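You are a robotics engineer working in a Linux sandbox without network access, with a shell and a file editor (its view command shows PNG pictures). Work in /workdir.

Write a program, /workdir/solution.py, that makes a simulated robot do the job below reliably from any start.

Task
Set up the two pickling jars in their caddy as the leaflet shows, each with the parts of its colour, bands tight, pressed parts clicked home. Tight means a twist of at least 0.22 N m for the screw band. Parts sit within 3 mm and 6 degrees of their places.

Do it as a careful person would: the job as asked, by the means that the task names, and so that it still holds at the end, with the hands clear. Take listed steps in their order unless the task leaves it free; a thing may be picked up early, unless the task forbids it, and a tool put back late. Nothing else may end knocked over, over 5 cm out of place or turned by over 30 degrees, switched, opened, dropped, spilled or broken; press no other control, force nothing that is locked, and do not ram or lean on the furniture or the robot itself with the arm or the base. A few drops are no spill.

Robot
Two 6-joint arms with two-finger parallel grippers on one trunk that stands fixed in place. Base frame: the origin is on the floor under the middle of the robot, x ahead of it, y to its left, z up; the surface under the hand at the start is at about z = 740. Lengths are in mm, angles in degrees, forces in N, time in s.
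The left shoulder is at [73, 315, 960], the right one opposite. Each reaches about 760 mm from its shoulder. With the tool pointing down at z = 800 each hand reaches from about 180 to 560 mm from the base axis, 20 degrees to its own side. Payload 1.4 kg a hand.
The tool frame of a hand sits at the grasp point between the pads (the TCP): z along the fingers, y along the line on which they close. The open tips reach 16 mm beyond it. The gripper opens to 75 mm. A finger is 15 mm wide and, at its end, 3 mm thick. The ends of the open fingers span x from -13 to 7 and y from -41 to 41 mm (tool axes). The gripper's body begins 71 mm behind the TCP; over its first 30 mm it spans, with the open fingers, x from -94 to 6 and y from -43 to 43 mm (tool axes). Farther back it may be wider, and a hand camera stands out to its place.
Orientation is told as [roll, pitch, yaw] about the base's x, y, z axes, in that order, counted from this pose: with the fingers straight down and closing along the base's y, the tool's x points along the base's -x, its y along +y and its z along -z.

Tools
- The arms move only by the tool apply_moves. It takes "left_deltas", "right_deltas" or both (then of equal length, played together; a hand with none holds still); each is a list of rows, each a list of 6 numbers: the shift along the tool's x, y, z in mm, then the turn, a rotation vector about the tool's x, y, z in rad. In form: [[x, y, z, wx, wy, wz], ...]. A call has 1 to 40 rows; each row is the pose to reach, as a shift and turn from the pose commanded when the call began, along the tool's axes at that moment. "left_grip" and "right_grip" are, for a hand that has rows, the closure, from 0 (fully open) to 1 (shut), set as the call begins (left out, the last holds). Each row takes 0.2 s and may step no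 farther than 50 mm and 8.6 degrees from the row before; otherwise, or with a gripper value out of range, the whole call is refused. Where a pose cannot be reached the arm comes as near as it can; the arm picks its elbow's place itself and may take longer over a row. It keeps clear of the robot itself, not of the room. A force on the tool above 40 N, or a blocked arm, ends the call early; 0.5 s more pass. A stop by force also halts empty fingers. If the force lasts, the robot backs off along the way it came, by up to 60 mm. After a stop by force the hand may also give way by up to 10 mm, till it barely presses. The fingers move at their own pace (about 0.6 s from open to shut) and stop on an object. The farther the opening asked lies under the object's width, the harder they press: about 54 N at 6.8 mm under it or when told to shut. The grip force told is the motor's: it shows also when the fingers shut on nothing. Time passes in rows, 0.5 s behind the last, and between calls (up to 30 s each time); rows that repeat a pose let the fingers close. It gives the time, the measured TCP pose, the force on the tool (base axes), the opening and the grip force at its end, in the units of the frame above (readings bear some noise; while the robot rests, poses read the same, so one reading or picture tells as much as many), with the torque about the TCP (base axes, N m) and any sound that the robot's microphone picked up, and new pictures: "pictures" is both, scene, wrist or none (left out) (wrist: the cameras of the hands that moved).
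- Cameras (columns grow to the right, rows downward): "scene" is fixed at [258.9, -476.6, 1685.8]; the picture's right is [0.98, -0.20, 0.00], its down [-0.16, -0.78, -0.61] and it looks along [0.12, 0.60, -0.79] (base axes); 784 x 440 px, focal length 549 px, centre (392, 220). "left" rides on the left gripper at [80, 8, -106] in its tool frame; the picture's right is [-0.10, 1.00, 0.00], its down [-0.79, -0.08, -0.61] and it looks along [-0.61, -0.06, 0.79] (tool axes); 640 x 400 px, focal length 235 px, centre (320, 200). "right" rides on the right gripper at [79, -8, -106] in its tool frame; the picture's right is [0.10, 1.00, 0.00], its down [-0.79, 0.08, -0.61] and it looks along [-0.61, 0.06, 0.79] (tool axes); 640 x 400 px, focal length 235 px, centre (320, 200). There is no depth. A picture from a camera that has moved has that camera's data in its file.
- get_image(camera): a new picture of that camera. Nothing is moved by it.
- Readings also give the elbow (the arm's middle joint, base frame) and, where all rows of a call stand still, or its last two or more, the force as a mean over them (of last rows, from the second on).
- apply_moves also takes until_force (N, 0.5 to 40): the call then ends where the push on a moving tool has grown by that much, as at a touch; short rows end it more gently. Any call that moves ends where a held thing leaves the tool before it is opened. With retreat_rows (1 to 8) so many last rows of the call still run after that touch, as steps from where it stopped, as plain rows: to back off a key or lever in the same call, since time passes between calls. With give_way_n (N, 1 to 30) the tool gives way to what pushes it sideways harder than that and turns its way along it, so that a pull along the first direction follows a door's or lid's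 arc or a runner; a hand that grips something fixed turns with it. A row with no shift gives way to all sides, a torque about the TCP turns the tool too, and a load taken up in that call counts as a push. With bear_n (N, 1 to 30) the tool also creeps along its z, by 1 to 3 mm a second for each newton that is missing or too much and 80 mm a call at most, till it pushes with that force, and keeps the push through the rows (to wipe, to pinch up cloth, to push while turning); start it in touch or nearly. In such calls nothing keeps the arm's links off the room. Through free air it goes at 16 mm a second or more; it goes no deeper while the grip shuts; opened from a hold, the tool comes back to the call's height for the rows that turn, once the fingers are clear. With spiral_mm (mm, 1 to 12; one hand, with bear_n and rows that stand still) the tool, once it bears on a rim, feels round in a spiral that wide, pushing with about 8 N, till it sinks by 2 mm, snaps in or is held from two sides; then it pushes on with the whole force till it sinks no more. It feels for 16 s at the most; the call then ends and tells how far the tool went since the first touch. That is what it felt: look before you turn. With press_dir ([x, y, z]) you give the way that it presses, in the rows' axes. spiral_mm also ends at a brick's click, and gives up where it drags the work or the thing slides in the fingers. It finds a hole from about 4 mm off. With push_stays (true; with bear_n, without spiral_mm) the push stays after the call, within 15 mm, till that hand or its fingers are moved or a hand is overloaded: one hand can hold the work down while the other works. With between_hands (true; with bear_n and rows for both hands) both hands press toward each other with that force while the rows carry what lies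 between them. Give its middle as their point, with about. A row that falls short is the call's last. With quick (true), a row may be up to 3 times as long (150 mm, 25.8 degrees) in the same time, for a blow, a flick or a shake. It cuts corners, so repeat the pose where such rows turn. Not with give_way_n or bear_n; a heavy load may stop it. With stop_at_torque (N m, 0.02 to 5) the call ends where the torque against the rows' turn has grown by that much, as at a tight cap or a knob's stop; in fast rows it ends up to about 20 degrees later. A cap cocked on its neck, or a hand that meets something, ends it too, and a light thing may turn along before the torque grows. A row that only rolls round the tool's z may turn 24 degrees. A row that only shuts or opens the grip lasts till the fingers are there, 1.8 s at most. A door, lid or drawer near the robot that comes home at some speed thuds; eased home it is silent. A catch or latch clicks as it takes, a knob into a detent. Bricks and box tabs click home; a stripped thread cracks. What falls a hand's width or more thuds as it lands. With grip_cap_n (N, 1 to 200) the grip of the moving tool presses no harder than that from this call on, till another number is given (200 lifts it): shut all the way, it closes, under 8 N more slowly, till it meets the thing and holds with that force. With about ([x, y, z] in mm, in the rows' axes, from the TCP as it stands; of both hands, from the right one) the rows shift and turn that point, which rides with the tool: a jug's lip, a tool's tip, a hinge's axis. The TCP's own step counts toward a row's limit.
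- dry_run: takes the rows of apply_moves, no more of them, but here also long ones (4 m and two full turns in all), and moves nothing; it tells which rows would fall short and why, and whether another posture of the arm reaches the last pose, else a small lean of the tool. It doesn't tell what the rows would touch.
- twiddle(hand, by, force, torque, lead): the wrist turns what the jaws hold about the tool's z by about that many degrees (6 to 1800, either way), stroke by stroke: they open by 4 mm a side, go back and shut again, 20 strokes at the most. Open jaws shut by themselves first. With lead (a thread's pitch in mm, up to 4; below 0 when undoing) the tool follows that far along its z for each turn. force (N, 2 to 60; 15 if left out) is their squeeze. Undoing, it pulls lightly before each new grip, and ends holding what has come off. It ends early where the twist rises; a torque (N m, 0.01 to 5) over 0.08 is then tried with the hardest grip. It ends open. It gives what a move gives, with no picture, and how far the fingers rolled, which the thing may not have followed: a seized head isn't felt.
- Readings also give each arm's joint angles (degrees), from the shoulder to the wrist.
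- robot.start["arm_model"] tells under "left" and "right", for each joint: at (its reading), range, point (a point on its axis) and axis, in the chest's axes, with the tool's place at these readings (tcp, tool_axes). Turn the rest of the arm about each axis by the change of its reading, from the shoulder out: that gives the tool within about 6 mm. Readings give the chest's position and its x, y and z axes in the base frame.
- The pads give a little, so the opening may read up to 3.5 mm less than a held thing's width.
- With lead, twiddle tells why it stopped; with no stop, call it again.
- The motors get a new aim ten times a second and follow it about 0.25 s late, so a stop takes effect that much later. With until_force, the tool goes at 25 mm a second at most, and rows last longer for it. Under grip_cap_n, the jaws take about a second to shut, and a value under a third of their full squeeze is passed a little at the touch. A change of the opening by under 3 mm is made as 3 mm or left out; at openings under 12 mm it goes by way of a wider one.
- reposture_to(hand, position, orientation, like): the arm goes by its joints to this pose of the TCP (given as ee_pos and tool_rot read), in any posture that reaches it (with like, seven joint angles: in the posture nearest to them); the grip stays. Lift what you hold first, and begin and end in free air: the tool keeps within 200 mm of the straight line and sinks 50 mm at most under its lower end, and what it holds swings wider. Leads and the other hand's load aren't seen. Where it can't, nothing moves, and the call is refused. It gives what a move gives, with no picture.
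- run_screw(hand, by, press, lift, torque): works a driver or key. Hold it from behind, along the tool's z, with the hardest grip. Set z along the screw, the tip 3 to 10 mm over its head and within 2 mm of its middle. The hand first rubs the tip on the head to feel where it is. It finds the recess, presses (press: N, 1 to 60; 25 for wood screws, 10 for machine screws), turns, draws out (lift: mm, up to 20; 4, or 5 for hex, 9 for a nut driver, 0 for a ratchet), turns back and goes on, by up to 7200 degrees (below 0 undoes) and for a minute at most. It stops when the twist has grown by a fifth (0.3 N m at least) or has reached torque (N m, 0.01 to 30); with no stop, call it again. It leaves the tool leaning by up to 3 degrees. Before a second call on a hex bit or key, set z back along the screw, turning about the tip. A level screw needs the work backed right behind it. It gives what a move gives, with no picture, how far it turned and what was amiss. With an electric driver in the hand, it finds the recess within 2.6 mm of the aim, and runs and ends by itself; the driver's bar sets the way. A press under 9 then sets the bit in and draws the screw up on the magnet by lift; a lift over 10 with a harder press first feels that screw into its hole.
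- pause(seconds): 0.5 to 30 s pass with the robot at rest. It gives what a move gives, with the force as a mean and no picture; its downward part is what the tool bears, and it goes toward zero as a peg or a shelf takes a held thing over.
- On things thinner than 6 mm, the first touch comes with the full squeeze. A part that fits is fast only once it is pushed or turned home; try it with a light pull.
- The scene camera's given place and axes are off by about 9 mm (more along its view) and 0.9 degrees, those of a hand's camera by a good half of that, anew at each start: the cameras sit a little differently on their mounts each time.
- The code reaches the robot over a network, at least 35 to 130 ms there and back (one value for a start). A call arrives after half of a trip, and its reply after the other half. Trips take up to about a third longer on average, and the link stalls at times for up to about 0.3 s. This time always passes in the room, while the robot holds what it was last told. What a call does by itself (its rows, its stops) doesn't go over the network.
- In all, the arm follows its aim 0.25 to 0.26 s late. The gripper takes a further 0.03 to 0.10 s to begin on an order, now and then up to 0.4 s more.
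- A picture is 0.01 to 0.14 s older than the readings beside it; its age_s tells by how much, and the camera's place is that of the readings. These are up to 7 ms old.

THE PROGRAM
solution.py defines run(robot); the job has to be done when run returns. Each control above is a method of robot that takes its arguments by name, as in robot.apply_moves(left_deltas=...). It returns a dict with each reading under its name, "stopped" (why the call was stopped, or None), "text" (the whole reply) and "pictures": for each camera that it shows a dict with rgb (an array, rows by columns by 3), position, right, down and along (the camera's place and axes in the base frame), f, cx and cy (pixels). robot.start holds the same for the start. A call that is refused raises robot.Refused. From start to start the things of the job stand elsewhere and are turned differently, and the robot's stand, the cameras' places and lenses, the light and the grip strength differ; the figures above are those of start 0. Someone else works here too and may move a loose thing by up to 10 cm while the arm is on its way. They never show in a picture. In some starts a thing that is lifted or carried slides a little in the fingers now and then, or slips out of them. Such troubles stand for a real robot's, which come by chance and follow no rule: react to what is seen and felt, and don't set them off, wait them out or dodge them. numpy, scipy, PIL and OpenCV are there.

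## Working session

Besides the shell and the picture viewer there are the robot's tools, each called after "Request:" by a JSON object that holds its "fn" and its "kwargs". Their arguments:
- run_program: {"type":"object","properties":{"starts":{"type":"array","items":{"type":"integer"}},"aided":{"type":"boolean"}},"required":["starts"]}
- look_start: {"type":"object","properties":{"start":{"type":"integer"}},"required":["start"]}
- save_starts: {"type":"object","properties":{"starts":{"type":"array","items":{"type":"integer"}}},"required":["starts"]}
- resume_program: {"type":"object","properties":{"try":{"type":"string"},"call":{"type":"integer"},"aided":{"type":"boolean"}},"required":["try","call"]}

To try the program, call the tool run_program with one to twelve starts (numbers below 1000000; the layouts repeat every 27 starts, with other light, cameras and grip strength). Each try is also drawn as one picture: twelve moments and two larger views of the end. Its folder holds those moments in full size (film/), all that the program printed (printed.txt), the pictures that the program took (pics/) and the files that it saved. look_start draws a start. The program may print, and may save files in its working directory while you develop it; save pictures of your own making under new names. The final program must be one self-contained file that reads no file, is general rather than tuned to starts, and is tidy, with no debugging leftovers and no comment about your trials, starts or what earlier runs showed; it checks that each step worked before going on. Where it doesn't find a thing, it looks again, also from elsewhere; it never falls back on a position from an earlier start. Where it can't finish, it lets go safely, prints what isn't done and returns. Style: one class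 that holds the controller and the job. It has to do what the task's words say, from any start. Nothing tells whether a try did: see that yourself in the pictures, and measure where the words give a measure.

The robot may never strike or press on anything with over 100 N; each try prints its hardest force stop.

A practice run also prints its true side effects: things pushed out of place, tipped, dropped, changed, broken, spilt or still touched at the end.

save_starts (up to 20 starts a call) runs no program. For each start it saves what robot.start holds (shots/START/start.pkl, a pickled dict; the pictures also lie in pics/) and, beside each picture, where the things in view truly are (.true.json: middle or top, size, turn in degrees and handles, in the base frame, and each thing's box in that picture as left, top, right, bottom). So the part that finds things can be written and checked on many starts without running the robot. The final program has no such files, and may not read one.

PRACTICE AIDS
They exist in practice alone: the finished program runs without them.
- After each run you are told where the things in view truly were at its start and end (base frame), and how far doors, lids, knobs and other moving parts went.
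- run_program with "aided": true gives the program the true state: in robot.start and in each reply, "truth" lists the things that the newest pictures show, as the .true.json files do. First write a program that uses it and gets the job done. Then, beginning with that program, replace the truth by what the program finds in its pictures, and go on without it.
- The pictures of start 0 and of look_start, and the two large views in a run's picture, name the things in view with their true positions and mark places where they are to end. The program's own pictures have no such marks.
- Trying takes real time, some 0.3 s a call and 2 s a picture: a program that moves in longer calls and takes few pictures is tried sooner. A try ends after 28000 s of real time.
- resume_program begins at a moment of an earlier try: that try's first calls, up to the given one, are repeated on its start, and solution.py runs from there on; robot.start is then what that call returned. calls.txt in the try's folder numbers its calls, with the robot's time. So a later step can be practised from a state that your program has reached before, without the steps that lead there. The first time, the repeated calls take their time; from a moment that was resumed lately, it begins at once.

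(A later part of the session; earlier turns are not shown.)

```bash
cd /workdir; cat src/h_work.py src/i_job.py; cat dev/lab.py
```

```text
    # ------------------------------------------------------------ taking

    def hold(self, arm, thing):
        """Makes a thing ride with the tool in the model, with its axis midway between the pads."""
        local, rates = self.relative(arm, thing)
        rows = rates @ self.covariance
        self.covariance[thing.slot], self.covariance[:, thing.slot] = rows, rows.T
        to_thing = adjoint(inverse(local) @ frame(PAD))
        self.covariance[thing.slot, thing.slot] = rows @ rates.T + to_thing @ doubt((0.4, 2, 0.4), (2, 1, 1)) @ to_thing.T
        thing.parent, thing.local, arm.held = arm, local, thing
        thing.loose = to_thing @ doubt((3, 0, 3), (0, 5, 0)) @ to_thing.T
        sideways = local[1, :3]
        points = np.array([[0, 0, PARTS[thing.kind].floor + z] for z in (-10, 25)])
        rates = np.c_[[sideways] * 2, np.cross(points, sideways)] / 0.25
        self.correct(arm, thing, Record(A=local, H=rates.T @ rates, b=-rates.T @ apply(local, points)[:, 1] / 0.25))

    def sight(self, arm, thing):
        """Takes a picture that has to show a thing where it is expected."""
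        self.look(arm)
        if not thing.seen:
            self.covariance[thing.slot, thing.slot] += 4 * thing.loose
            self.look(arm)
        if not thing.seen:
            self.mark(thing, thing.known and thing.parent is not None)
            raise Mishap("it isn't seen where it was")

    def close_on(self, arm, thing, grasp):
        """Brings the pads to their place on a part, and shuts them."""
        part = PARTS[thing.kind]
        self.settle(arm, self.pose(thing) @ grasp, 1.0, 0.9)
        self.grip(arm, 0, part.squeeze)
        if not -8 < arm.opening - part.width < 3:
            raise Mishap("the fingers missed it")
        self.hold(arm, thing)

    def pick(self, arm, thing, grasp):
        """Comes down on a part from above and grips it."""
        planned, opening = self.pose(thing) @ grasp, min(PARTS[thing.kind].width + 16, OPEN)
        self.send(arm, [arm.command] * 2, opening)
        self.travel(arm, raised(planned, 35))
        self.sight(arm, thing)
        tool = self.pose(thing) @ grasp
        q = self.joints_to(arm, raised(tool, np.array([0, 15, 30])))
        gap = self.clearance(arm, q, hand_balls(opening), [thing], [None] + ancestors(thing.parent)).min()
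        if gap < 1 or length(pose_to_step(inverse(planned) @ tool) / [15, 15, 15, 0.3, 0.3, 0.3]) > 1:
            raise Mishap("things stand otherwise than planned")
        self.settle(arm, raised(tool, 30), 3, 10)
        self.glide(arm, raised(tool, 4))
        self.sight(arm, thing)
        self.close_on(arm, thing, grasp)

    def lift(self, arm, rise):
        arm.load = -PARTS[arm.held.kind].weight * UP
        self.glide(arm, raised(self.pose(arm), rise))
        self.sight(arm, arm.held)

    # ------------------------------------------------------------ placing

    def seat_of(self, thing):
        """The thing that a part belongs on, and its pose there."""
        part = PARTS[thing.kind]
        support = next(t for t in self.things if t.kind == part.on and (t is self.caddy or t.jar == thing.jar))
        return support, frame((POCKETS[thing.jar] if thing.kind == "jar" else 0, 0, part.height))

    def offset(self, thing):
        """A part's pose, counted from its seat."""
        support, seat = self.seat_of(thing)
        return inverse(self.pose(support) @ seat) @ self.pose(thing)

    def seated(self, thing):
        """Whether a part is in its seat, though perhaps not yet pressed or screwed home."""
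        T, part = self.offset(thing), PARTS[thing.kind]
        highest = 2.8 + part.rest * (thing.kind == "band" and not thing.fast or thing.parent in self.arms)
        return (length(apply(T, thing.form.middle[None])[0, :2]) < 2.8 and -4 < T[2, 3] < highest
                and T[2, 2] > np.cos(0.1) and not (thing.form.turns and T[0, 0] < np.cos(0.1)))

    def aim(self, arm, seat, planned):
        """The tool's pose that brings the held thing to a seat; a round thing is turned as planned."""
        local = arm.held.local
        if not arm.held.form.turns:
            R = (inverse(seat) @ planned @ local)[:3, :3]
            seat = seat @ standing(np.arctan2(R[1, 0] - R[0, 1], R[0, 0] + R[1, 1]))
        return seat @ inverse(local)

    def pushing(self, arm, force, twist=0.0):
        """The command that presses the held thing down where it is."""
        middle = apply(self.pose(arm.held), arm.held.form.middle[None])[0]
        return arm.q + arm.bias + self.yielding(arm, -force * UP, middle, twist)

    def relax(self, arm):
        """Takes the command back to where the arm is, so that it presses on nothing."""
        self.send(arm, np.linspace(arm.command, arm.q + arm.bias, 4)[1:])

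    def bear(self, arm, force):
        """Lets the held thing sink under a light push."""
        goal = self.pushing(arm, force)
        self.send(arm, [*np.linspace(arm.command, goal, 4)[1:], goal, goal])
        self.relax(arm)

    def let_go(self, arm, spare):
        thing, arm.load = arm.held, np.zeros(3)
        arm.held = None
        self.grip(arm, min(PARTS[thing.kind].width + spare, OPEN))

    def set_down(self, arm, spot, planned):
        """Sets the held part on a free spot of the table."""
        thing = arm.held
        self.travel(arm, raised(self.aim(arm, spot, planned), 25))
        self.sight(arm, thing)
        self.settle(arm, raised(self.aim(arm, spot, planned), 6), 3, 3)
        self.settle(arm, raised(self.aim(arm, spot, planned), -0.5), 3, 1.5, 2)
        self.bear(arm, 1)
        pose = frame((self.pose(thing) - spot)[:3, 3] * [1, 1, 0]) @ spot
        self.let_go(arm, 16)
        self.put_on_table(thing, pose, 2, 5)
        self.glide(arm, raised(self.pose(arm), 35))
        self.sight(arm, thing)

    def insert(self, arm, planned):
        """Lines the held part up over the mouth of its seat and lowers it in."""
        thing, part = arm.held, PARTS[arm.held.kind]
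        support, seat = self.seat_of(thing)

        def over(height):
            return self.aim(arm, self.pose(support) @ seat @ frame(height * UP), planned)

        def line_up(height):
            for _ in range(4):
                self.settle(arm, over(height), 0.7, 1.5)
                self.sight(arm, thing)
                if length(self.offset(thing)[:2, 3]) < 0.9:
                    break

        def sink(height):
            self.glide(arm, over(height), 5)
            for force in (3, 6):
                if self.offset(thing)[2, 3] > height + 3:
                    self.bear(arm, force)
            return self.offset(thing)[2, 3] < height + 3

        self.travel(arm, over(part.depth + 18))
        self.sight(arm, thing)
        if not support.known or length(self.offset(thing)[:2, 3]) > 15:
            raise Mishap("its seat isn't where it was")
        for _ in range(4):
            self.settle(arm, over(part.depth + 9), 2, 4)
            line_up(part.depth + 3.5)
            steps = np.linspace(max(part.depth - 8, part.rest), part.rest, 1 + int(part.depth - part.rest) // 10)
            if all(sink(height) for height in steps):
                if part.push:
                    self.bear(arm, part.push)
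                else:
                    line_up(part.rest)
                return
        raise Mishap("it doesn't go in")

    def leave(self, arm):
        """Lets go of a part in its seat, and looks how it sits."""
        thing, part = arm.held, PARTS[arm.held.kind]
        (support, seat), T = self.seat_of(thing), self.offset(thing)
        height = T[2, 3] if thing.kind == "band" and not thing.fast else 0
        self.let_go(arm, 10)
        self.attach(thing, support, seat @ frame([*np.clip(T[:2, 3], -1, 1), height], spin(2, heading(T[:3, 0]))),
                    doubt((1, 1, 1.5), (1.5, 1.5, 2 * bool(thing.form.turns))), doubt((3, 3, 5), (5, 5, 0)))
        self.glide(arm, raised(self.pose(arm), max(thing.form.height - part.floor, 0) + 10))
        self.sight(arm, thing)

    def pin(self, thing):
        """Takes into the model that a part which is home has only a little play."""
        support, seat = self.seat_of(thing)
        play = 2.0 if thing.kind in ("weight", "bell") else 0.5
        H = np.linalg.inv(doubt((play, play, 0.3), (0.4, 0.4, 1.5 if thing.form.turns else 1e3)))
        home = seat if thing.form.turns else seat @ standing(heading(self.offset(thing)[:3, 0]))
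        self.correct(support, thing, Record(A=home, H=H, b=np.zeros(6)))
        thing.loose, thing.done = np.zeros((6, 6)), True
        for jar in ancestors(support):
            self.covariance[jar.slot, jar.slot] += doubt((0.4, 0.4, 0), (0, 0, 0.8)) * (jar.kind == "jar")

    # ------------------------------------------------------------ fastening

    def press(self, arm):
        """Presses on the held part, harder each time, until it clicks."""
        self.grip(arm, 0, 45)
        for force in (12, 17, 22, 26, 30):
            ramp_up = np.linspace(arm.q + arm.bias, self.pushing(arm, force), 6)
            if "snap" in self.send(arm, [*ramp_up[1:], *ramp_up[[-1, -1]], *ramp_up[-2::-2], ramp_up[0]]).get("heard", ""):
                arm.held.fast = True
                break
        self.relax(arm)

    def swing(self, arm, band, sense):
        """The postures of a turn about a band's axis, as far as the way is clear."""
        support, seat = self.seat_of(band)
        axis = self.pose(support) @ seat
        tools = axis @ standing(sense * np.radians(np.arange(2.5, 101, 2.5))) @ inverse(axis) @ self.pose(arm)
        q = self.joints_to(arm, tools)
        gap = self.clearance(arm, q, hand_balls(OPEN), [band], ancestors(support))
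        clear = (joint_margin(arm.geometry, q) > 0.08) & (gap > 6) & (abs(q[:, 4]) < 0.8) & (abs(q[:, 5]) < 1.8)
        return q[np.logical_and.accumulate(clear)]

    def tight(self, arm):
        """Twists the held band with a bounded torque, and tells whether it stands up to that."""
        for turn in range(10):
            goal = self.pushing(arm, 3, -TIGHT - 0.2)
            self.send(arm, [(arm.command + goal) / 2, goal, goal, goal])
            twist = arm.moment[2]
            if twist > TIGHT or turn > 2 and twist < 0.15:
                break
        self.relax(arm)
        return twist > TIGHT

    def tighten(self, arm):
        """Screws the held band down, stroke by stroke."""
        band = arm.held
        support, seat = self.seat_of(band)
        for _ in range(20):
            q = self.swing(arm, band, -1)
            if len(q) > 2:
                lead = self.pushing(arm, 3) - arm.q + FRICTION * np.clip(np.diff(q, axis=0, prepend=[arm.q]) / 0.004, -1, 1)
                self.send(arm, np.linspace(arm.command, arm.q + lead[0], 3)[1:])
                if self.send(arm, q + lead, stop_at_torque=0.15)["stopped"] or arm.moment[2] > 0.15:
                    band.fast = self.tight(arm)
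                    if band.fast:
                        return
                    continue
                self.relax(arm)
            grasp, height = inverse(band.local), self.offset(band)[2, 3]
            self.let_go(arm, OPEN)
            self.attach(band, support, seat @ frame(height * UP), doubt((0.4, 0.4, 1.5), (1, 1, 0)), doubt((2, 2, 3), 2))
            q = self.swing(arm, band, 1)
            if len(q) < 6:
                raise Mishap("there is no room to turn it")
            self.follow(arm, q[::-4][::-1], 20)
            self.sight(arm, band)
            tool = inverse(self.pose(band)) @ self.pose(arm)
            pitch = np.arctan2(grasp[2, 0], -grasp[2, 2])
            self.close_on(arm, band, hand_pose(pad_height(band, pitch) * UP, heading(tool[:3, 1]) - np.pi / 2, pitch))
        raise Mishap("it doesn't get tight")

    # ------------------------------------------------------------ the steps

    def peek(self, arm, x, y, z, yaw, pitch):
        """A picture from a pose that is given for the left arm and mirrored for the right one."""
        self.travel(arm, hand_pose((x, y * arm.outward, z), np.radians(yaw) * arm.outward, np.radians(pitch)))
        return self.new_view(arm, self.robot.get_image(camera=arm.side)["pictures"][arm.side])

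    def survey(self):
        """Looks over the table with both hands and builds the model."""
        for arm in self.arms:
            self.park(arm)
        views = []
        for shift in (0, 45):
            views += [self.peek(arm, x, y + shift, z + shift / 2, *rest) for arm in self.arms for x, y, z, *rest in INNER_VIEWS]
            self.map_table(views)
            self.return_to_present()
            for arm in self.arms[::-1]:
                end = (arm.outward * MAP[self.on_table(MAP) > 0][:, 1]).max() if len(self.table_edges) else 0
                views += [self.peek(arm, x, np.clip(end - 130, 300, y) - shift, *rest) for x, y, *rest in OUTER_VIEWS]
            self.make_sense(views)
            self.return_to_present()
            if self.caddy.known:
                break
        return views

    def search(self, thing):
        """Looks for a missing thing where it was last, and then all over the table."""
        cells = MAP[15:55:20, 10::22].reshape(-1, 3)
        cells = cells[self.on_table(cells) > 0]
        last = [thing.local[:3, 3]] * 3 if thing.local[2, 3] else []
        eyes = []
        for point in [*last, *sorted(cells, key=lambda cell: cell[1] * self.active.outward)[::-1]]:
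            if not thing.known:
                self.inspect(point, eyes)

    def find_label(self, jar):
        """Looks at a jar's doubtful faces until it is clear which one bears the label."""
        def appeal(eye):
            way = apply(inverse(self.pose(jar)), eye[None])[0] - LABEL[2] * UP
            facing = spin(2, np.arange(4) * np.pi / 2) @ [0, -1, 0] @ way / length(way)
            return 3 * (ramp(facing, 0.25, 0.55) * ramp(jar.faces, -1.5, 0)).sum()

        eyes = []
        while not self.face_label(jar) and len(eyes) < 3 and jar.known:
            self.inspect(self.pose(jar)[:3, 3] + LABEL[2] * UP, eyes, appeal)

    def advance(self, thing):
        """Takes a part one leg further on its way, and fastens it once it is in its seat."""
        part, arm = PARTS[thing.kind], thing.parent
        if arm not in self.arms:
            for lost in self.missing():
                self.search(lost)
            if thing.kind == "jar":
                self.find_label(thing)
            if not thing.known or not self.caddy.known:
                raise Mishap("it can't be found")
            seated = self.seated(thing)
            if seated and (thing.fast or thing.kind not in CLICKING + ("band",)):
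                return self.pin(thing)
            leg, rise = self.plan(thing), part.depth - part.rest + 15 if thing.parent else 35
            arm = leg.arm
            self.pick(arm, thing, leg.grasp)
            if not seated:
                self.lift(arm, rise)
        if not self.seated(thing):
            thing.fast = False
            if thing.kind == "jar":
                self.face_label(thing)
            leg = self.plan(thing)
            if leg.spot is not None:
                return self.set_down(arm, leg.spot, leg.tool)
            self.insert(arm, leg.tool)
        if thing.kind == "band":
            self.tighten(arm)
        elif thing.kind in CLICKING and self.offset(thing)[2, 3] < 3.5 and self.pose(arm)[2, 2] < -0.68:
            self.press(arm)
        self.leave(arm)

    def recover(self):
        """After a mishap: finds out what the hand holds, leaves it if it stands firm, and lifts the hand."""
        arm = self.active
        self.relax(arm)
        thing = arm.held
        if thing and arm.opening < PARTS[thing.kind].width - 9:
            below = self.pose(thing)[:3, 3] * [1, 1, 0] + TABLE * UP
            self.let_go(arm, OPEN)
            self.put_on_table(thing, frame(below), 5, 5)
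            thing.known = thing.fast = False
        elif thing and self.seated(thing):
            return self.leave(arm)
        elif not thing:
            self.grip(arm, min(arm.opening + 16, OPEN))
        rises = np.arange(0, 41, 10.0)
        reach = joint_margin(arm.geometry, self.joints_to(arm, raised(self.pose(arm), rises))) > 0.03
        self.glide(arm, raised(self.pose(arm), rises[reach].max(initial=0)))

    def install(self, thing):
        """Works on a part until it is home; False if it won't get there."""
        troubled = False
        for _ in range(14):
            try:
                if troubled:
                    troubled = False
                    self.recover()
                self.advance(thing)
            except Mishap as mishap:
                print(f"{title(thing)}: {mishap}")
                troubled = True
            if thing.done:
                return True
        return False

    def steps(self):
        """The parts in the leaflet's order, those of the farther jar first."""
        pockets = {colour: apply(self.pose(self.caddy), np.array([[x, 0, 0]]))[0] for colour, x in POCKETS.items()}
        for kind in STACK:
            pair = [thing for thing in self.things if thing.kind == kind]
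            if kind in PLAIN:
                pair.sort(key=lambda thing: thing.local[1, 3])
                for thing, colour in zip(pair, sorted(COLOURS, key=lambda colour: pockets[colour][1])):
                    thing.jar = colour
            yield from sorted(pair, key=lambda thing: -pockets[thing.jar][0])
        yield self.tamper

    def withdraw(self):
        """Puts down what a hand still holds, and takes both hands out of the way."""
        for arm in self.arms:
            if arm.out:
                self.park(arm)

    def work(self):
        self.survey()
        if self.caddy.known:
            all(self.install(thing) for thing in self.steps())
        self.withdraw()
        left = [title(thing) for thing in self.things if thing.kind in PARTS and not thing.done]
        print("Not done: " + ", ".join(left) if left else "Both jars are set up.")


def run(robot):
    Pickler(robot).work()
"""Development wrapper: logs, keeps pictures with overlays, pickles the state for resume_program."""
import os
os.environ['OMP_NUM_THREADS']=os.environ['OPENBLAS_NUM_THREADS']='1'
import sys, pickle, time, traceback, zlib
sys.path.insert(0,'/workdir/dev')
from show import *
class Counter:
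    def __init__(s,robot,n=0): s.r=robot; s.n=n; s.start=robot.start; s.Refused=robot.Refused; s.last=None; s.t=0
    def __getattr__(s,name):
        f=getattr(s.r,name)
        def g(**kw):
            s.n+=1; rep=f(**kw); s.last=rep; s.t=rep.get("t",s.t)
            extra=[l for l in rep['text'].split('\n') if not l.startswith(('t:','left_','right_','chest','left joints','right joints','stops so far'))]
            if extra and name!='get_image': log(f'   [{s.n}]',' | '.join(extra)[:300])
            return rep
        return g
def log(*a):
    with open('log.txt','a') as f: print(*a,file=f)
def name(t): return f"{(t.jar or '')[:1]}.{t.kind}"
def off(c,t):
    T=c.offset(t); return f"{T[:3,3].round(1)} tilt {np.degrees(np.arccos(min(T[2,2],1))):.1f}"
def traced(fn):
    def g(s,*a,**k):
        n=s.robot.n; r=getattr(Pickler,fn)(s,*a,**k); arm=s.active
        if fn!='settle' or s.verbose>1: log(f'  {fn} [{n}-{s.robot.n}]',*[x for x in a if isinstance(x,(int,float))],'off '+off(s,arm.held) if arm.held and length(s.offset(arm.held)[:3,3])<70 else '','F',arm.force.round(1),'Mz',arm.moment[2],'w',arm.opening,*([r] if isinstance(r,(bool,np.bool_)) else []))
        return r
    return g
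class Lab(Pickler):
    verbose=1
    def state(s):
        r=s.robot; s.robot=None; s.calls=r.n; F=[t.form for t in s.things]
        for t in s.things: t.form=None
        b=pickle.dumps(s); s.robot=r
        for t,f in zip(s.things,F): t.form=f
        return b
    def save(s,tag): open(f'state_{s.robot.n}.pkl','wb').write(s.state()); log(f'== {tag} at call {s.robot.n} t {s.robot.t} real {time.time()%1e5:.0f}')
    @staticmethod
    def thaw(b):
        s=pickle.loads(b)
        for t in s.things: t.form=SHAPES[t.kind]
        for a in s.arms: a.fingers.form=SHAPES['fingers']
        return s
    @staticmethod
    def load(run,n,robot):
        s=Lab.thaw(open(glob.glob(f'/workdir/runs/{run}/state_{n}.pkl')[0],'rb').read()); s.robot=Counter(robot,s.calls); return s
    def new_view(s,arm,picture):
        if s.robot is not None and hasattr(s.robot,'n'):
            pic=dict(picture); pic['rgb']=cv2.imencode('.png',pic['rgb'])[1]
            pickle.dump((zlib.compress(s.state(),1),arm.side,pic),open(f'look_{s.robot.n}.pkl','wb'))
        return super().new_view(arm,picture)
    def look(s,arm):
        was=[t.known for t in s.things]; v=super().look(arm); n=s.robot.n
        tcp=s.pose(arm)[:3,3]; near=[t for t in s.things if t.seen is False or t.seen and length(apply(s.pose(t),t.form.middle[None])[0]-tcp)<90]
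        log(f'   look {n}:',*[f"{name(t)}{'' if t.seen else '!'}({t.fitted.count},{t.fitted.coloured:.2f},{t.fitted.support:.2f})" for t in near if t.fitted], *(['off',off(s,arm.held)] if arm.held and length(s.offset(arm.held)[:3,3])<70 else []),
            *[f"{'FOUND' if t.known else 'LOST'} {name(t)} {s.pose(t)[:3,3].round()}" for t,w in zip(s.things,was) if t.known!=w])
        return v
    def glide(s,arm,goal,*a,**k):
        rep=super().glide(arm,goal,*a,**k); T=s.pose(arm)
        if s.verbose>1: log(f'    glide {s.robot.n} miss',T[:3,3]-goal[:3,3],np.degrees(length(pose_to_step(inverse(T)@goal)[3:])).round(1),'F',arm.force)
        return rep
    def plan(s,thing):
        t=time.process_time(); leg=super().plan(thing); T=s.pose(thing)@leg.grasp
        f=lambda T:f"{T[:3,3].round()} yaw {np.degrees(heading(T[:3,1]))-90:.0f} lean {np.degrees(np.arctan2(T[2,0],-T[2,2])):.0f}"
        log(f' plan {name(thing)} {leg.arm.side} cost {leg.cost:.1f} {f(T) if not leg.arm.held else "held"} -> {"RELAY" if leg.spot is not None else "seat"} {f(leg.tool)} ({time.process_time()-t:.1f}s)'); return leg
    def survey(s):
        if s.caddy.known: return
        super().survey(); log('survey missing',[name(t) for t in s.missing()],'table',s.table_edges[:,2],*[f'{name(t)}{s.pose(t)[:2,3].round()}' for t in s.things],[t.faces.round(1) for t in s.things[:2]])
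    def advance(s,thing):
        s.save(name(thing))
        try: return super().advance(thing)
        except Mishap as e: log(f'MISHAP [{s.robot.n}] {name(thing)}: {e}',[f.name for f in traceback.extract_tb(e.__traceback__)][2:]); raise
    def pin(s,thing): log(f' DONE {name(thing)} {off(s,thing)}',thing.faces.round(1) if thing.kind=='jar' else ''); super().pin(thing)
    def inspect(s,point,*a): log('  inspect',point.round()); super().inspect(point,*a)
    def install(s,thing): return thing.done or super().install(thing)
    def get(s,kind,jar=None): return next(t for t in s.things if t.kind==kind and t.jar==jar)
    def work(s):
        super().work(); s.save('end'); log('cpu',time.process_time())
    for fn in ('bear','press','tight','tighten','leave','close_on','insert','set_down','recover','settle'): locals()[fn]=traced(fn)
def replay(run,n):
    b,side,pic=pickle.load(open(glob.glob(f'/workdir/runs/{run}*/look_{n}.pkl')[0],'rb')); c=Lab.thaw(zlib.decompress(b)); pic['rgb']=cv2.imdecode(pic['rgb'],1)
    arm=c.arms[SIDES.index(side)]; v=c.new_view(arm,pic); return c,arm,v
```

```bash
cd /workdir; cat runs/021_start1/log.txt | cut -c1-260 | head -230
```

```text
survey missing [] table [-270.  730. 1000.  630.] p.jar[527. 130.] o.jar[620.  31.] p.weight[ 583. -263.] o.weight[475. 234.] p.lid[503. 450.] o.lid[ 342. -235.] p.band[352. -32.] o.band[312. 270.] p.grommet[367. 144.] o.grommet[ 643. -364.] p.airlock[468. 362
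== p.jar at call 28 t 59.0 real 68137
 plan p.jar left cost 0.8 [522. 130. 845.] yaw -1 lean -25 -> seat [496.  15. 855.] yaw -32 lean -25 (0.1s)
   look 31: p.jar(284,0.99,0.41)
   look 34: p.jar(337,0.98,0.44)
  close_on [34-40]  F [0.1 0.1 0.8] Mz 0.02 w 49.5
   look 42: p.jar(344,0.93,0.46)
 plan p.jar left cost 0.4 held -> seat [496.  15. 855.] yaw -32 lean -25 (0.0s)
   look 44: p.jar(343,0.92,0.42) off [-1.2  4.4 44.2] tilt 0.6
   look 50: p.jar(348,0.94,0.56) off [-1.2 -3.5 27.7] tilt 0.5
   look 54: p.jar(347,0.94,0.53) off [ 0.8  0.7 27.4] tilt 0.6
   look 59: p.jar(350,0.92,0.56) off [-0.8 -0.6 26.9] tilt 0.2
   look 64: p.jar(350,0.93,0.57) off [-0.6 -0.4 25.3] tilt 0.1
  bear [65-67] 3 off [-3.  -4.2  1.2] tilt 1.2 F [ 0.1  0.8 -3.5] Mz 0.01 w 49.5
  bear [69-71] 2 off [-1.4 -2.2  0.5] tilt 0.4 F [1.4 1.3 1.3] Mz -0.03 w 49.5
  insert [42-71] off [-1.4 -2.2  0.5] tilt 0.4 F [1.4 1.3 1.3] Mz -0.03 w 49.5
   look 75: p.jar(243,1.00,0.59) o.jar!(160,1.00,0.30)
  leave [71-75]  F [-2.1  1.8 -1.1] Mz -0.02 w 59.7
== p.jar at call 75 t 117.5 real 68182
 DONE p.jar [-1.1 -1.5  1.4] tilt 0.3 [ 4.  -2.7  0.  -4. ]
== o.jar at call 75 t 117.5 real 68182
 plan o.jar right cost 7.4 [616.  25. 843.] yaw 46 lean -45 -> seat [ 497. -130.  854.] yaw -257 lean -45 (6.0s)
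   look 79: p.airlock!(70,0.25,0.23)
   look 83: o.jar(337,0.82,0.56) p.airlock!(65,0.00,0.16)
  close_on [83-89]  F [-1.8 -1.2  0. ] Mz -0.04 w 48.4
   look 91: o.jar(348,0.92,0.58) p.airlock!(71,0.16,0.15) LOST p.airlock [468. 362. 756.]
 plan o.jar right cost 4.7 held -> seat [ 497. -131.  852.] yaw -258 lean -44 (0.0s)
   look 93: p.jar!(41,0.00,0.52) o.jar(348,0.69,0.63) off [ 0.4 20.5 42.3] tilt 3.6
MISHAP [93] o.jar: its seat isn't where it was ['g', 'insert']
  recover [93-95]  F [-1.5 -0.5 -3.8] Mz 0.01 w 48.4
== o.jar at call 95 t 165.4 real 68222
 plan o.jar right cost 4.7 held -> seat [ 497. -130.  852.] yaw -258 lean -44 (0.0s)
   look 97: o.jar(348,0.73,0.60) o.bell!(14,0.98,0.34) off [ 1.9  0.1 39.7] tilt 0.0
   look 104: o.jar(347,0.67,0.59) off [-1.1  0.6 25.9] tilt 0.2
   look 109: o.jar(347,0.67,0.60) off [-0.4 -2.7 25.1] tilt 0.5
   look 114: o.jar(348,0.68,0.59) off [ 0.2 -1.2 28.1] tilt 0.2
   look 119: o.jar(348,0.66,0.59) off [ 0.8 -1.  28.9] tilt 0.1
  bear [120-122] 3 off [ 1.1 -4.2  7.7] tilt 0.3 F [ 0.7  1.8 -2.7] Mz 0.01 w 48.4
  bear [124-126] 2 off [ 0.  -2.9 -1. ] tilt 0.4 F [-1.1 -0.4 -0.9] Mz 0.0 w 48.4
  insert [95-126] off [ 0.  -2.9 -1. ] tilt 0.4 F [-1.1 -0.4 -0.9] Mz 0.0 w 48.4
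   look 130: o.jar(279,0.81,0.64)
  leave [126-130]  F [-0.1 -0.2 -0.9] Mz -0.02 w 60.1
== o.jar at call 130 t 196.6 real 68264
  inspect [468. 361. 756.]
   look 134: o.jar!(25,0.00,0.62) o.lid!(18,0.04,0.50) .tamper!(34,0.37,0.23) .holder!(30,0.22,0.19)
  inspect [468. 361. 756.]
   look 137:
  inspect [468. 361. 756.]
   look 140: o.bell(83,1.00,0.67)
  inspect [ 450. -680.  740.]
   look 144:
  inspect [ 450. -460.  740.]
   look 146: p.bell(67,0.99,0.55)
  inspect [ 450. -240.  740.]
   look 149: o.lid(164,1.00,0.81) .tamper!(104,0.47,0.00)
  inspect [450. -20. 740.]
   look 152: .tamper!(64,0.08,0.08)
  inspect [450. 200. 740.]
   look 154:
  inspect [450. 420. 740.]
   look 158:
 DONE o.jar [ 0.9 -0.4  0.1] tilt 0.4 [ 4. -4.  0.  0.]
== p.weight at call 158 t 304.4 real 68318
  inspect [468. 361. 756.]
   look 161: o.jar!(26,0.00,0.41) o.lid!(18,0.09,0.33) .tamper!(34,0.50,0.28) .holder!(32,0.24,0.19)
  inspect [468. 361. 756.]
   look 164: .caddy!(25,0.27,0.44)
  inspect [468. 361. 756.]
   look 167: o.bell(83,1.00,0.61)
  inspect [450. 420. 740.]
   look 169:
  inspect [450. 200. 740.]
   look 171: p.grommet(71,1.00,0.80)
  inspect [450. -20. 740.]
   look 173: p.bell!(25,1.00,0.35)
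  inspect [ 450. -240.  740.]
   look 176: o.lid(142,1.00,0.81)
  inspect [ 450. -460.  740.]
   look 179: p.bell(65,0.98,0.49)
  inspect [ 450. -680.  740.]
   look 181:
 plan p.weight left cost 0.5 [466. 237. 772.] yaw 0 lean -25 -> seat [498.  16. 855.] yaw -18 lean -25 (0.1s)
   look 185: p.weight(135,1.00,0.58) o.bell(69,1.00,0.61)
   look 188: p.jar!(64,0.62,0.33) p.weight(154,0.98,0.58) o.bell(77,0.95,0.55)
  close_on [188-192]  F [-0.6 -0.1  1.9] Mz 0.02 w 12.9
   look 194: p.weight(153,0.95,0.60) o.bell(69,1.00,0.60)
 plan p.weight left cost 0.3 held -> seat [498.  14. 854.] yaw -18 lean -26 (0.0s)
   look 196: p.weight(153,0.92,0.41) off [-1.1  4.  48.2] tilt 0.5
   look 202: p.jar(223,0.98,0.62) p.weight(153,0.91,0.44) off [ 0.7  1.6 32.6] tilt 0.8
   look 204: p.jar(219,0.97,0.62) p.weight(153,0.90,0.45) off [-0.5  0.1 31.1] tilt 0.4
   look 209: p.jar(253,0.74,0.56) p.weight(153,0.85,0.63) off [0.8 1.1 0.9] tilt 0.2
   look 212: p.jar(249,0.74,0.56) p.weight(152,0.86,0.61) off [0.4 0.4 1.2] tilt 0.3
  insert [194-212] off [0.4 0.4 1.2] tilt 0.3 F [-2.1  1.8 -0.3] Mz 0.0 w 12.9
   look 216: p.jar(247,0.63,0.61) o.weight!(24,0.74,0.33) p.weight(146,0.94,0.62)
  leave [212-216]  F [ 0.6  0.2 -1. ] Mz -0.01 w 23.8
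== p.weight at call 216 t 437.9 real 68398
  inspect [468. 361. 756.]
   look 219: o.jar!(16,1.00,0.00) o.lid!(18,0.05,0.39) .tamper!(57,0.49,0.35) .holder!(32,0.22,0.21)
  inspect [468. 361. 756.]
   look 222:
  inspect [468. 361. 756.]
   look 225: o.bell(83,1.00,0.62)
  inspect [450. 420. 740.]
   look 227:
  inspect [450. 200. 740.]
   look 229: p.grommet(69,1.00,0.76)
  inspect [450. -20. 740.]
   look 231: p.bell!(26,1.00,0.30)
  inspect [ 450. -240.  740.]
   look 234: o.lid(147,1.00,0.79) .tamper!(67,0.61,0.24)
  inspect [ 450. -460.  740.]
   look 237: p.bell(70,0.99,0.58)
  inspect [ 450. -680.  740.]
   look 239:
 plan p.weight right cost 0.5 [494.   7. 858.] yaw 58 lean -25 -> seat [495.  11. 855.] yaw 27 lean -25 (0.1s)
   look 242: p.jar(221,0.69,0.59) p.weight(136,0.87,0.80)
   look 246: p.jar(226,0.75,0.61) p.weight(160,0.88,0.75)
  close_on [246-249] off [ 2.  -0.1  1.5] tilt 1.5 F [-1.8 -1.1  0.7] Mz 0.02 w 12.9
   look 251: p.weight(152,0.81,0.67) off [ 3.1 -1.  36. ] tilt 1.2
 plan p.weight right cost 0.2 held -> seat [496.   9. 855.] yaw 42 lean -25 (0.0s)
   look 253: p.weight(152,0.89,0.66) off [-0.5  3.8 48.5] tilt 0.7
   look 257: p.jar(190,0.89,0.69) p.weight(152,0.89,0.64) off [-0.5  0.2 33.9] tilt 0.2
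  bear [258-260] 3 off [-1.6  1.4 29.9] tilt 0.9 F [1.4 0.3 2.1] Mz -0.01 w 12.9
  bear [260-262] 6 off [-1.3  1.2 29.3] tilt 0.8 F [-2.4 -1.8  0.3] Mz 0.02 w 12.9
   look 267: p.jar(188,0.87,0.68) p.weight(152,0.88,0.62) off [-0.3 -0.6 32.3] tilt 0.1
   look 271: p.jar(213,0.74,0.67) o.jar!(29,0.38,0.14) p.weight(152,0.73,0.70) off [0.2 0.4 2.7] tilt 0.2 FOUND p.airlock [714. 191. 757.]
  insert [251-271] off [0.2 0.4 2.7] tilt 0.2 F [ 0.2  0.2 -0.1] Mz -0.03 w 12.9
   look 275: p.jar(210,0.63,0.67) o.jar!(19,1.00,0.23) p.weight(146,0.86,0.78)
  leave [271-275]  F [ 0.  -0.9  0.4] Mz -0.03 w 23.8
== p.weight at call 275 t 568.2 real 68478
 DONE p.weight [-0.2  0.6  1.9] tilt 0.3 
== o.weight at call 275 t 568.2 real 68478
 plan o.weight right cost 0.0 [ 579. -262.  772.] yaw -0 lean -20 -> seat [ 490. -125.  855.] yaw 27 lean -20 (0.1s)
   look 278: o.weight(137,1.00,0.73)
   look 280: o.weight(157,0.99,0.64)
  close_on [280-283]  F [ 0.5 -0.   1.4] Mz 0.01 w 12.9
   look 285: o.jar!(14,1.00,0.29) o.weight(149,0.81,0.66)
 plan o.weight right cost 0.0 held -> seat [ 490. -126.  853.] yaw 27 lean -21 (0.0s)
   look 287: o.weight(150,0.93,0.68) off [-0.5  0.9 48.6] tilt 0.4
   look 292: o.jar(202,0.92,0.62) o.weight(150,0.92,0.66) off [-0.1  0.7 34.1] tilt 0.2
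  bear [293-295] 3 off [ 1.5 -0.9 20. ] tilt 0.3 F [ 0.5  0.9 -0.9] Mz 0.03 w 12.9
   look 299: o.jar(218,0.75,0.49) o.weight(149,0.53,0.71) off [-0.1 -0.5  0.6] tilt 0.1
  insert [285-299] off [-0.1 -0.5  0.6] tilt 0.1 F [-1.2  0.1 -0.3] Mz -0.01 w 12.9
   look 303: o.jar(229,0.59,0.59) o.weight(144,0.64,0.76)
  leave [299-303]  F [ 1.7  0.  -0.5] Mz 0.0 w 24.2
== o.weight at call 303 t 601.1 real 68502
 DONE o.weight [-0.1 -0.8  0.9] tilt 0.2 
== p.lid at call 303 t 601.1 real 68502
 plan p.lid left cost 2.3 [499. 445. 766.] yaw 30 lean -25 -> seat [495.  13. 873.] yaw -18 lean -25 (0.1s)
   look 307: p.lid(178,1.00,0.59)
   look 309: p.lid(194,1.00,0.53)
  close_on [309-315]  F [-1.4 -0.4  3.1] Mz 0.02 w 21.4
   look 317: p.lid(182,0.81,0.39)
 plan p.lid left cost 1.4 held -> seat [496.  13. 875.] yaw -18 lean -22 (0.0s)
   look 319: p.lid(180,0.88,0.41) off [ 0.9  1.5 20.7] tilt 0.7
   look 325: p.jar(207,0.94,0.68) p.lid(180,0.85,0.43) off [ 1.  -0.8  7.1] tilt 0.3
   look 327: p.jar(209,0.94,0.66) p.lid(182,0.84,0.42) off [ 0.2 -0.2  8. ] tilt 0.3
  bear [328-330] 6 off [0.9 1.8 0.4] tilt 0.2 F [-0.9  1.  -1.1] Mz -0.02 w 21.4
  insert [317-330] off [0.9 1.8 0.4] tilt 0.2 F [-0.9  1.  -1.1] Mz -0.02 w 21.4
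   look 334: p.lid(191,1.00,0.55)
  leave [330-334]  F [ 0.8 -0.2  0.7] Mz -0.05 w 33.5
== p.lid at call 334 t 643.3 real 68536
 DONE p.lid [ 0.9  1.  -0.5] tilt 0.1 
== o.lid at call 334 t 643.3 real 68536
 plan o.lid right cost 1.4 [ 340. -235.  766.] yaw 15 lean -10 -> seat [ 491. -123.  873.] yaw 12 lean -10 (0.1s)
   look 338: o.lid(181,1.00,0.81)
   look 340: o.lid(197,1.00,0.73)
  close_on [340-344]  F [-0.5 -0.1  1.7] Mz -0.01 w 22.6
   look 346: o.lid(195,1.00,0.69)
 plan o.lid right cost 1.4 held -> seat [ 491. -123.  873.] yaw 12 lean -10 (0.0s)
   look 348: o.lid(195,1.00,0.69) off [ 0.3  0.9 24.6] tilt 0.3
   look 351: o.jar(203,0.83,0.63) o.lid(195,1.00,0.70) off [-0.5  1.   9.6] tilt 0.2
   look 356: o.jar(203,0.81,0.66) o.lid(195,1.00,0.71) off [-0.2 -0.9  5.5] tilt 0.4
   look 359: o.jar(202,0.83,0.66) o.lid(195,1.00,0.71) off [-0.4 -0.5  7.7] tilt 0.1
  bear [360-362] 3 off [0.  1.1 1.6] tilt 0.3 F [-2.1 -0.4 -1.1] Mz 0.01 w 22.6
  bear [362-364] 6 off [0.4 0.9 0.6] tilt 0.2 F [2.9 0.9 1.9] Mz -0.02 w 22.6
  insert [346-364] off [0.4 0.9 0.6] tilt 0.2 F [2.9 0.9 1.9] Mz -0.02 w 22.6
   look 368: o.jar(201,0.94,0.61) o.lid(187,1.00,0.67)
  leave [364-368]  F [-0.5 -0.6 -0.4] Mz -0.01 w 33.9
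== o.lid at call 368 t 690.5 real 68576
 DONE o.lid [0.4 0.3 1.1] tilt 0.3 
== p.band at call 368 t 690.5 real 68576
 plan p.band left cost 6.0 [308. 269. 760.] yaw 0 lean -20 -> seat [496.  14. 862.] yaw -33 lean -20 (0.1s)
   look 372: p.band(238,0.92,0.63) p.airlock!(78,0.09,0.43)
   look 375: p.jar!(63,0.97,0.29) p.band(244,0.83,0.60)
   [376] left hand out of reach, approached as far as the arm can: row 1 (row 1: the arm would meet the robot's body; short by 14.0 mm and 4.0 degrees)
   [377] left hand out of reach, approached as far as the arm can: row 1 (row 1: the arm would meet the robot's body; short by 24.0 mm and 6.0 degrees)
   [378] left hand out of reach, approached as far as the arm can: row 1 (row 1: the arm would meet the robot's body; short by 23.0 mm and 6.0 degrees)
   [379] left hand out of reach, approached as far as the arm can: row 1 (row 1: the arm would meet the robot's body; short by 23.0 mm and 6.0 degrees)
   [380] stopped in row 1 (left hand): the held thing left the tool; the commanded pose is now the measured one
MISHAP [380] p.band: stopped in row 1 (left hand): the held thing left the tool; the commanded pose is now the measured one ['pick', 'g', 'close_on', 'grip', 'send']
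  recover [380-384]  F [ 0.2 -0.5 -0.5] Mz -0.02 w 25.0
== p.band at call 384 t 717.1 real 68591
 plan p.band left cost 6.6 [307. 268. 760.] yaw 0 lean -25 -> seat [501.  10. 862.] yaw -34 lean -25 (0.1s)
   look 387: p.band!(238,0.84,0.64) p.airlock!(78,0.28,0.39)
   look 388: p.band(238,0.83,0.64) p.airlock!(78,0.29,0.32) LOST p.airlock [713. 191. 757.]
MISHAP [388] p.band: things stand otherwise than planned ['pick']
  recover [388-392]  F [ 0.  -0.2  0.5] Mz 0.01 w 73.7
== p.band at call 392 t 725.9 real 68596
  inspect [713. 191. 757.]
   look 394:
  inspect [713. 191. 757.]
   look 396:
  inspect [713. 191. 757.]
   look 398: p.jar!(104,0.11,0.55) o.jar!(69,0.64,0.32)
  inspect [450. 420. 740.]
   look 400: .caddy!(45,0.24,0.50) .tamper!(35,0.75,0.23) .holder!(30,0.30,0.08)
  inspect [450. 200. 740.]
   look 402: p.lid!(75,0.10,0.52) o.lid!(59,0.20,0.38) .tamper!(18,0.72,0.28) .holder!(40,0.34,0.26)
  inspect [450. -20. 740.]
   look 404: o.jar!(93,0.00,0.29) o.lid!(45,0.05,0.29) o.band(186,0.73,0.67)
  inspect [ 450. -240.  740.]
   look 407: o.jar!(76,0.65,0.30)
  inspect [ 450. -460.  740.]
   look 409: o.airlock(198,0.92,0.69)
  inspect [ 450. -680.  740.]
   look 411:
 plan p.band left cost 6.2 [307. 245. 760.] yaw 0 lean -20 -> seat [499.  14. 862.] yaw -33 lean -20 (0.1s)
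   look 415: p.jar!(49,1.00,0.35) o.jar!(61,0.63,0.27) p.band(239,0.93,0.64)
   look 418: p.band(244,0.93,0.66)
   [419] left hand out of reach, approached as far as the arm can: row 1 (row 1: the arm would meet the robot's body; short by 14.0 mm and 3.0 degrees)
   [420] left hand out of reach, approached as far as the arm can: row 1 (row 1: the arm would meet the robot's body; short by 23.0 mm and 6.0 degrees)
   [421] left hand out of reach, approached as far as the arm can: row 1 (row 1: the arm would meet the robot's body; short by 22.0 mm and 6.0 degrees)
   [422] left hand out of reach, approached as far as the arm can: row 1 (row 1: the arm would meet the robot's body; short by 21.0 mm and 6.0 degrees)
MISHAP [424] p.band: the fingers missed it ['pick', 'g', 'close_on']
  recover [424-428]  F [ 0.9 -0.6 -1.1] Mz -0.02 w 25.0
== p.band at call 428 t 820.4 real 68645
  inspect [713. 191. 757.]
   look 430:
  inspect [713. 191. 757.]
```

```bash
cd /workdir; cat runs/021_start1/log.txt | cut -c1-260 | sed -n '230,330p'; ls runs/021_start1 | head -20; ls runs/021_start1/film; cat dev/crop.py; cat dev/show.py
```

```text
  inspect [713. 191. 757.]
   look 432:
  inspect [713. 191. 757.]
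   look 434:
  inspect [450. 420. 740.]
   look 436: p.jar!(12,1.00,0.25) o.jar!(26,0.62,0.33) p.band!(108,0.89,0.29) o.airlock!(83,0.41,0.40) .tamper!(50,0.60,0.25) .holder!(30,0.25,0.17)
  inspect [450. 200. 740.]
   look 438: p.band!(171,0.54,0.10) .holder!(39,0.29,0.24)
  inspect [450. -20. 740.]
   look 440: .tamper!(127,0.49,0.05) .holder!(105,0.64,0.33)
  inspect [ 450. -240.  740.]
   look 443:
  inspect [ 450. -460.  740.]
   look 445: o.airlock(197,0.91,0.72)
  inspect [ 450. -680.  740.]
   look 447:
 plan p.band left cost 5.9 [307. 246. 760.] yaw 0 lean -20 -> seat [497.  14. 862.] yaw -33 lean -20 (0.1s)
   look 451: p.band!(227,0.98,0.65)
   look 452: p.band(227,0.97,0.67)
MISHAP [452] p.band: things stand otherwise than planned ['pick']
  recover [452-456]  F [ 0.2  0.6 -0.5] Mz 0.02 w 73.7
== p.band at call 456 t 905.7 real 68688
  inspect [713. 191. 757.]
   look 458:
  inspect [713. 191. 757.]
   look 460:
  inspect [713. 191. 757.]
   look 462: o.jar!(71,0.56,0.28)
  inspect [450. 420. 740.]
   look 464: .tamper!(24,0.62,0.22) .holder!(30,0.25,0.12)
  inspect [450. 200. 740.]
   look 466: o.jar!(78,0.37,0.29) p.lid!(75,0.18,0.47) o.lid!(59,0.15,0.42) .tamper!(20,0.32,0.42) .holder!(41,0.20,0.30) LOST .tamper [ 337. -116.  751.] LOST .holder [ 337. -116.  740.]
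  inspect [450. -20. 740.]
   look 468: p.bell!(36,0.41,0.22)
  inspect [ 450. -240.  740.]
   look 471:
  inspect [ 450. -460.  740.]
   look 473: o.airlock(197,0.91,0.70)
  inspect [ 450. -680.  740.]
   look 475:
 plan p.band left cost 5.8 [307. 224. 760.] yaw -15 lean -20 -> seat [497.  14. 862.] yaw -33 lean -20 (0.1s)
   look 479: o.jar!(12,1.00,0.31) p.band(236,0.96,0.68) o.airlock!(85,0.44,0.38)
   look 482: o.jar!(20,1.00,0.33) p.band(248,0.97,0.64) o.airlock!(56,0.29,0.16) o.cap!(14,0.54,0.14)
  close_on [482-488]  F [ 0.2 -0.1  0.1] Mz 0.05 w 55.4
   look 490: p.band(241,0.99,0.62) o.airlock!(87,0.51,0.27) LOST o.airlock [ 437. -441.  756.]
 plan p.band left cost 5.1 held -> seat [493.  16. 861.] yaw -34 lean -20 (0.0s)
   look 493: p.jar!(178,0.64,0.28) o.jar!(147,0.63,0.16) p.lid!(103,0.37,0.38) o.lid!(118,0.42,0.17) p.band(243,0.92,0.63) p.bell!(38,1.00,0.01) o.cap!(38,0.30,0.16) .caddy!(353,0.21,0.08) .block!(13,0.03,0.00) off [ 4.3  2.9 25.3] tilt 1.9
   look 502: p.jar(190,0.87,0.51) p.lid(136,0.78,0.62) p.band(243,0.97,0.69) off [ 3.9  2.7 14.7] tilt 0.7
   look 507: p.jar(190,0.88,0.47) p.lid(135,0.78,0.59) p.band(243,0.97,0.68) off [ 3.4  2.7 15. ] tilt 0.7
   look 512: p.jar(190,0.91,0.64) p.lid(134,0.76,0.61) p.band(243,0.95,0.66) .block!(14,0.37,0.34) off [ 3.3  3.1 14.7] tilt 0.8
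   look 517: p.jar(183,0.86,0.68) p.lid(113,0.42,0.55) p.band(243,0.92,0.65) off [ 0.5  0.7 14. ] tilt 0.1
  bear [518-520] 4 off [ 1.  -1.8  6.6] tilt 0.2 F [1.  0.4 4. ] Mz 0.01 w 55.4
  insert [490-520] off [ 1.  -1.8  6.6] tilt 0.2 F [1.  0.4 4. ] Mz 0.01 w 55.4
MISHAP [525] p.band: there is no room to turn it ['g', 'tighten']
   [526] left hand out of reach, approached as far as the arm can: row 1 (row 1: joint 4 at its end (1 is at the shoulder); short by 4.0 mm and 0.0 degrees)
== end at call 554 t 1075.3 real 68828
cpu 66.291328861
calls.txt
film
film.png
log.txt
look_10.pkl
look_104.pkl
look_109.pkl
look_114.pkl
look_119.pkl
look_13.pkl
look_130.pkl
look_134.pkl
look_137.pkl
look_140.pkl
look_144.pkl
look_146.pkl
look_149.pkl
look_15.pkl
look_152.pkl
look_154.pkl
00_0s.png
01_44s.png
02_87s.png
03_108s.png
04_162s.png
05_237s.png
06_345s.png
07_490s.png
08_676s.png
09_793s.png
10_939s.png
11_1075s.png
# crop.py RUN x,y,w,h[,k] N...   overlays of looks, replayed with the present code
from lab import *
box=list(map(int,sys.argv[2].split(','))); k=box[4] if len(box)>4 else 3; ims=[]
for n in sys.argv[3:]:
    run,n=n.split(':') if ':' in n else (sys.argv[1],n)
    c,arm,v=replay(run,n); c.observe_all(v); c.follow_changes(v)
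    im=overlay(c,v,k)[box[1]:box[1]+box[3],box[0]:box[0]+box[2]].copy(); cv2.putText(im,n,(5,20),0,.7,(255,255,255),2); ims.append(im)
sheet(ims,min(len(ims),max(1,1930//box[2])))
import numpy as np, cv2, json, glob
import job; from job import *
np.set_printoptions(precision=2,suppress=True,linewidth=200)
def overlay(c,view,k=2,gamma=.75):
    cam=c.recall(view); im=cv2.resize((255*(view.rgb/255.)**gamma).astype(np.uint8),None,fx=k,fy=k,interpolation=cv2.INTER_CUBIC)
    def dots(uv,col):
        for p in uv: cv2.circle(im,tuple(np.rint((p+.5)*k-.5).astype(int).tolist()),1 if k>2 else 0,col,-1)
    for t in c.things+([view.arm.fingers] if view.opening>74 else []):
        if getattr(t,'known',True):
            A=inverse(cam)@c.pose(t); eye=inverse(A)[:3,3]
            X,_=edges(view,t.form,A); ok=c.visible(view,t,X,A)
            dots(project(view,apply(A,X[ok])),{True:(0,255,255),False:(255,0,0),None:(255,255,0)}[getattr(t,'seen',True)])
    if c.leaflet is not None:
        X=np.vstack([np.linspace(a,b,50) for a,b in zip(LEAFLET,np.roll(LEAFLET,1,0))]); P=apply(inverse(cam)@c.leaflet,X); dots(project(view,P[in_sight(view,P)]),(0,0,255))
    X=MAP[abs(c.on_table(MAP))<5] if len(c.table_edges) else MAP[0,:0]; P=apply(inverse(cam),X); dots(project(view,P[in_sight(view,P)]),(255,0,255))
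    return np.ascontiguousarray(im[::-1,::-1])
def sheet(ims,cols,path='/workdir/v/a.png'):
    ims=list(ims)
    while len(ims)%cols: ims.append(ims[0]*0)
    cv2.imwrite(path,np.vstack([np.hstack(ims[i:i+cols]) for i in range(0,len(ims),cols)])[...,::-1])
NAMES={'jar caddy':('caddy',None),'cabbage jar':('jar','purple'),'carrot jar':('jar','orange'),'pickle weight':('weight',None),'float bell':('bell',None),'wooden tamper':('tamper',None),'screw band':('band',None),'airlock rest':('block',None)}
for col in COLOURS:
    for n,k in (('jar lid','lid'),('grommet','grommet'),('airlock','airlock'),('dust cap','cap')): NAMES[f'{col} {n}']=(k,col)
def truth(start):
    out={}
    for f in glob.glob(f'/workdir/shots/{start%27}/pics/*.true.json'):
        for t in json.load(open(f))['things']: out[(t['name'],tuple(t['centre']))]=t
    return list(out.values())
def compare(c,things):
    A=[];B=[];N=[];Y=[]
    for t in things:
        if t['name'] not in NAMES: print('??',t['name']); continue
        cand=[x for x in c.things if x.known and (x.kind,None if x.kind in PLAIN else x.jar)==NAMES[t['name']]]
        if not cand: print('MISSING',t['name'],t['centre']); continue
        mids=[apply(c.pose(x),x.form.middle[None])[0] for x in cand]; i=np.argmin([length(m-t['centre']) for m in mids])
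        if length(mids[i]-t['centre'])>45: print('WRONG',t['name'],t['centre'],mids[i]); continue
        A.append(mids[i]);B.append(t['centre']);N.append(t['name']); T=c.pose(cand[i])
        if cand[i].kind in('jar','caddy','airlock'): Y.append((t['name'],np.degrees(heading(-T[:3,2] if cand[i].kind=='airlock' else T[:3,0]))-t['yaw'],cand[i].faces.round(1).tolist() if cand[i].kind=='jar' else ''))
    A=np.array(A)[:,:2]@[1,1j];B=np.array(B)[:,:2]@[1,1j]; a=np.angle(np.sum((B-B.mean())*np.conj(A-A.mean()))); E=abs((A-A.mean())*np.exp(1j*a)-(B-B.mean()))
    print(f'  shift {abs(A.mean()-B.mean()):.1f} rot {np.degrees(a):.2f} rms {np.sqrt((E**2).mean()):.2f} max {E.max():.1f} {N[E.argmax()]};',*[f'{n.split()[0][:3]}.{n.split()[-1][:3]} {(y+np.degrees(a)+180)%360-180:.0f}{f}' for n,y,f in Y])
```

```bash
cd /workdir; ls runs/021_start1/ | grep -v -E '^(look|state)_'; cat shots/1/*scene*.true.json 2>/dev/null | head -50; ls shots/1 shots/1/pics; du -sh runs; df -h /workdir
```

```text
calls.txt
film
film.png
log.txt
pics
printed.txt
solution.py
shots/1:
pics
start.pkl

shots/1/pics:
000_left.json
000_left.png
000_left.true.json
000_right.json
000_right.png
000_right.true.json
000_scene.json
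000_scene.png
000_scene.true.json
920M	runs
Filesystem      Size  Used Avail Use% Mounted on
/dev/vda        252G  2.7G   79G   4% /
```

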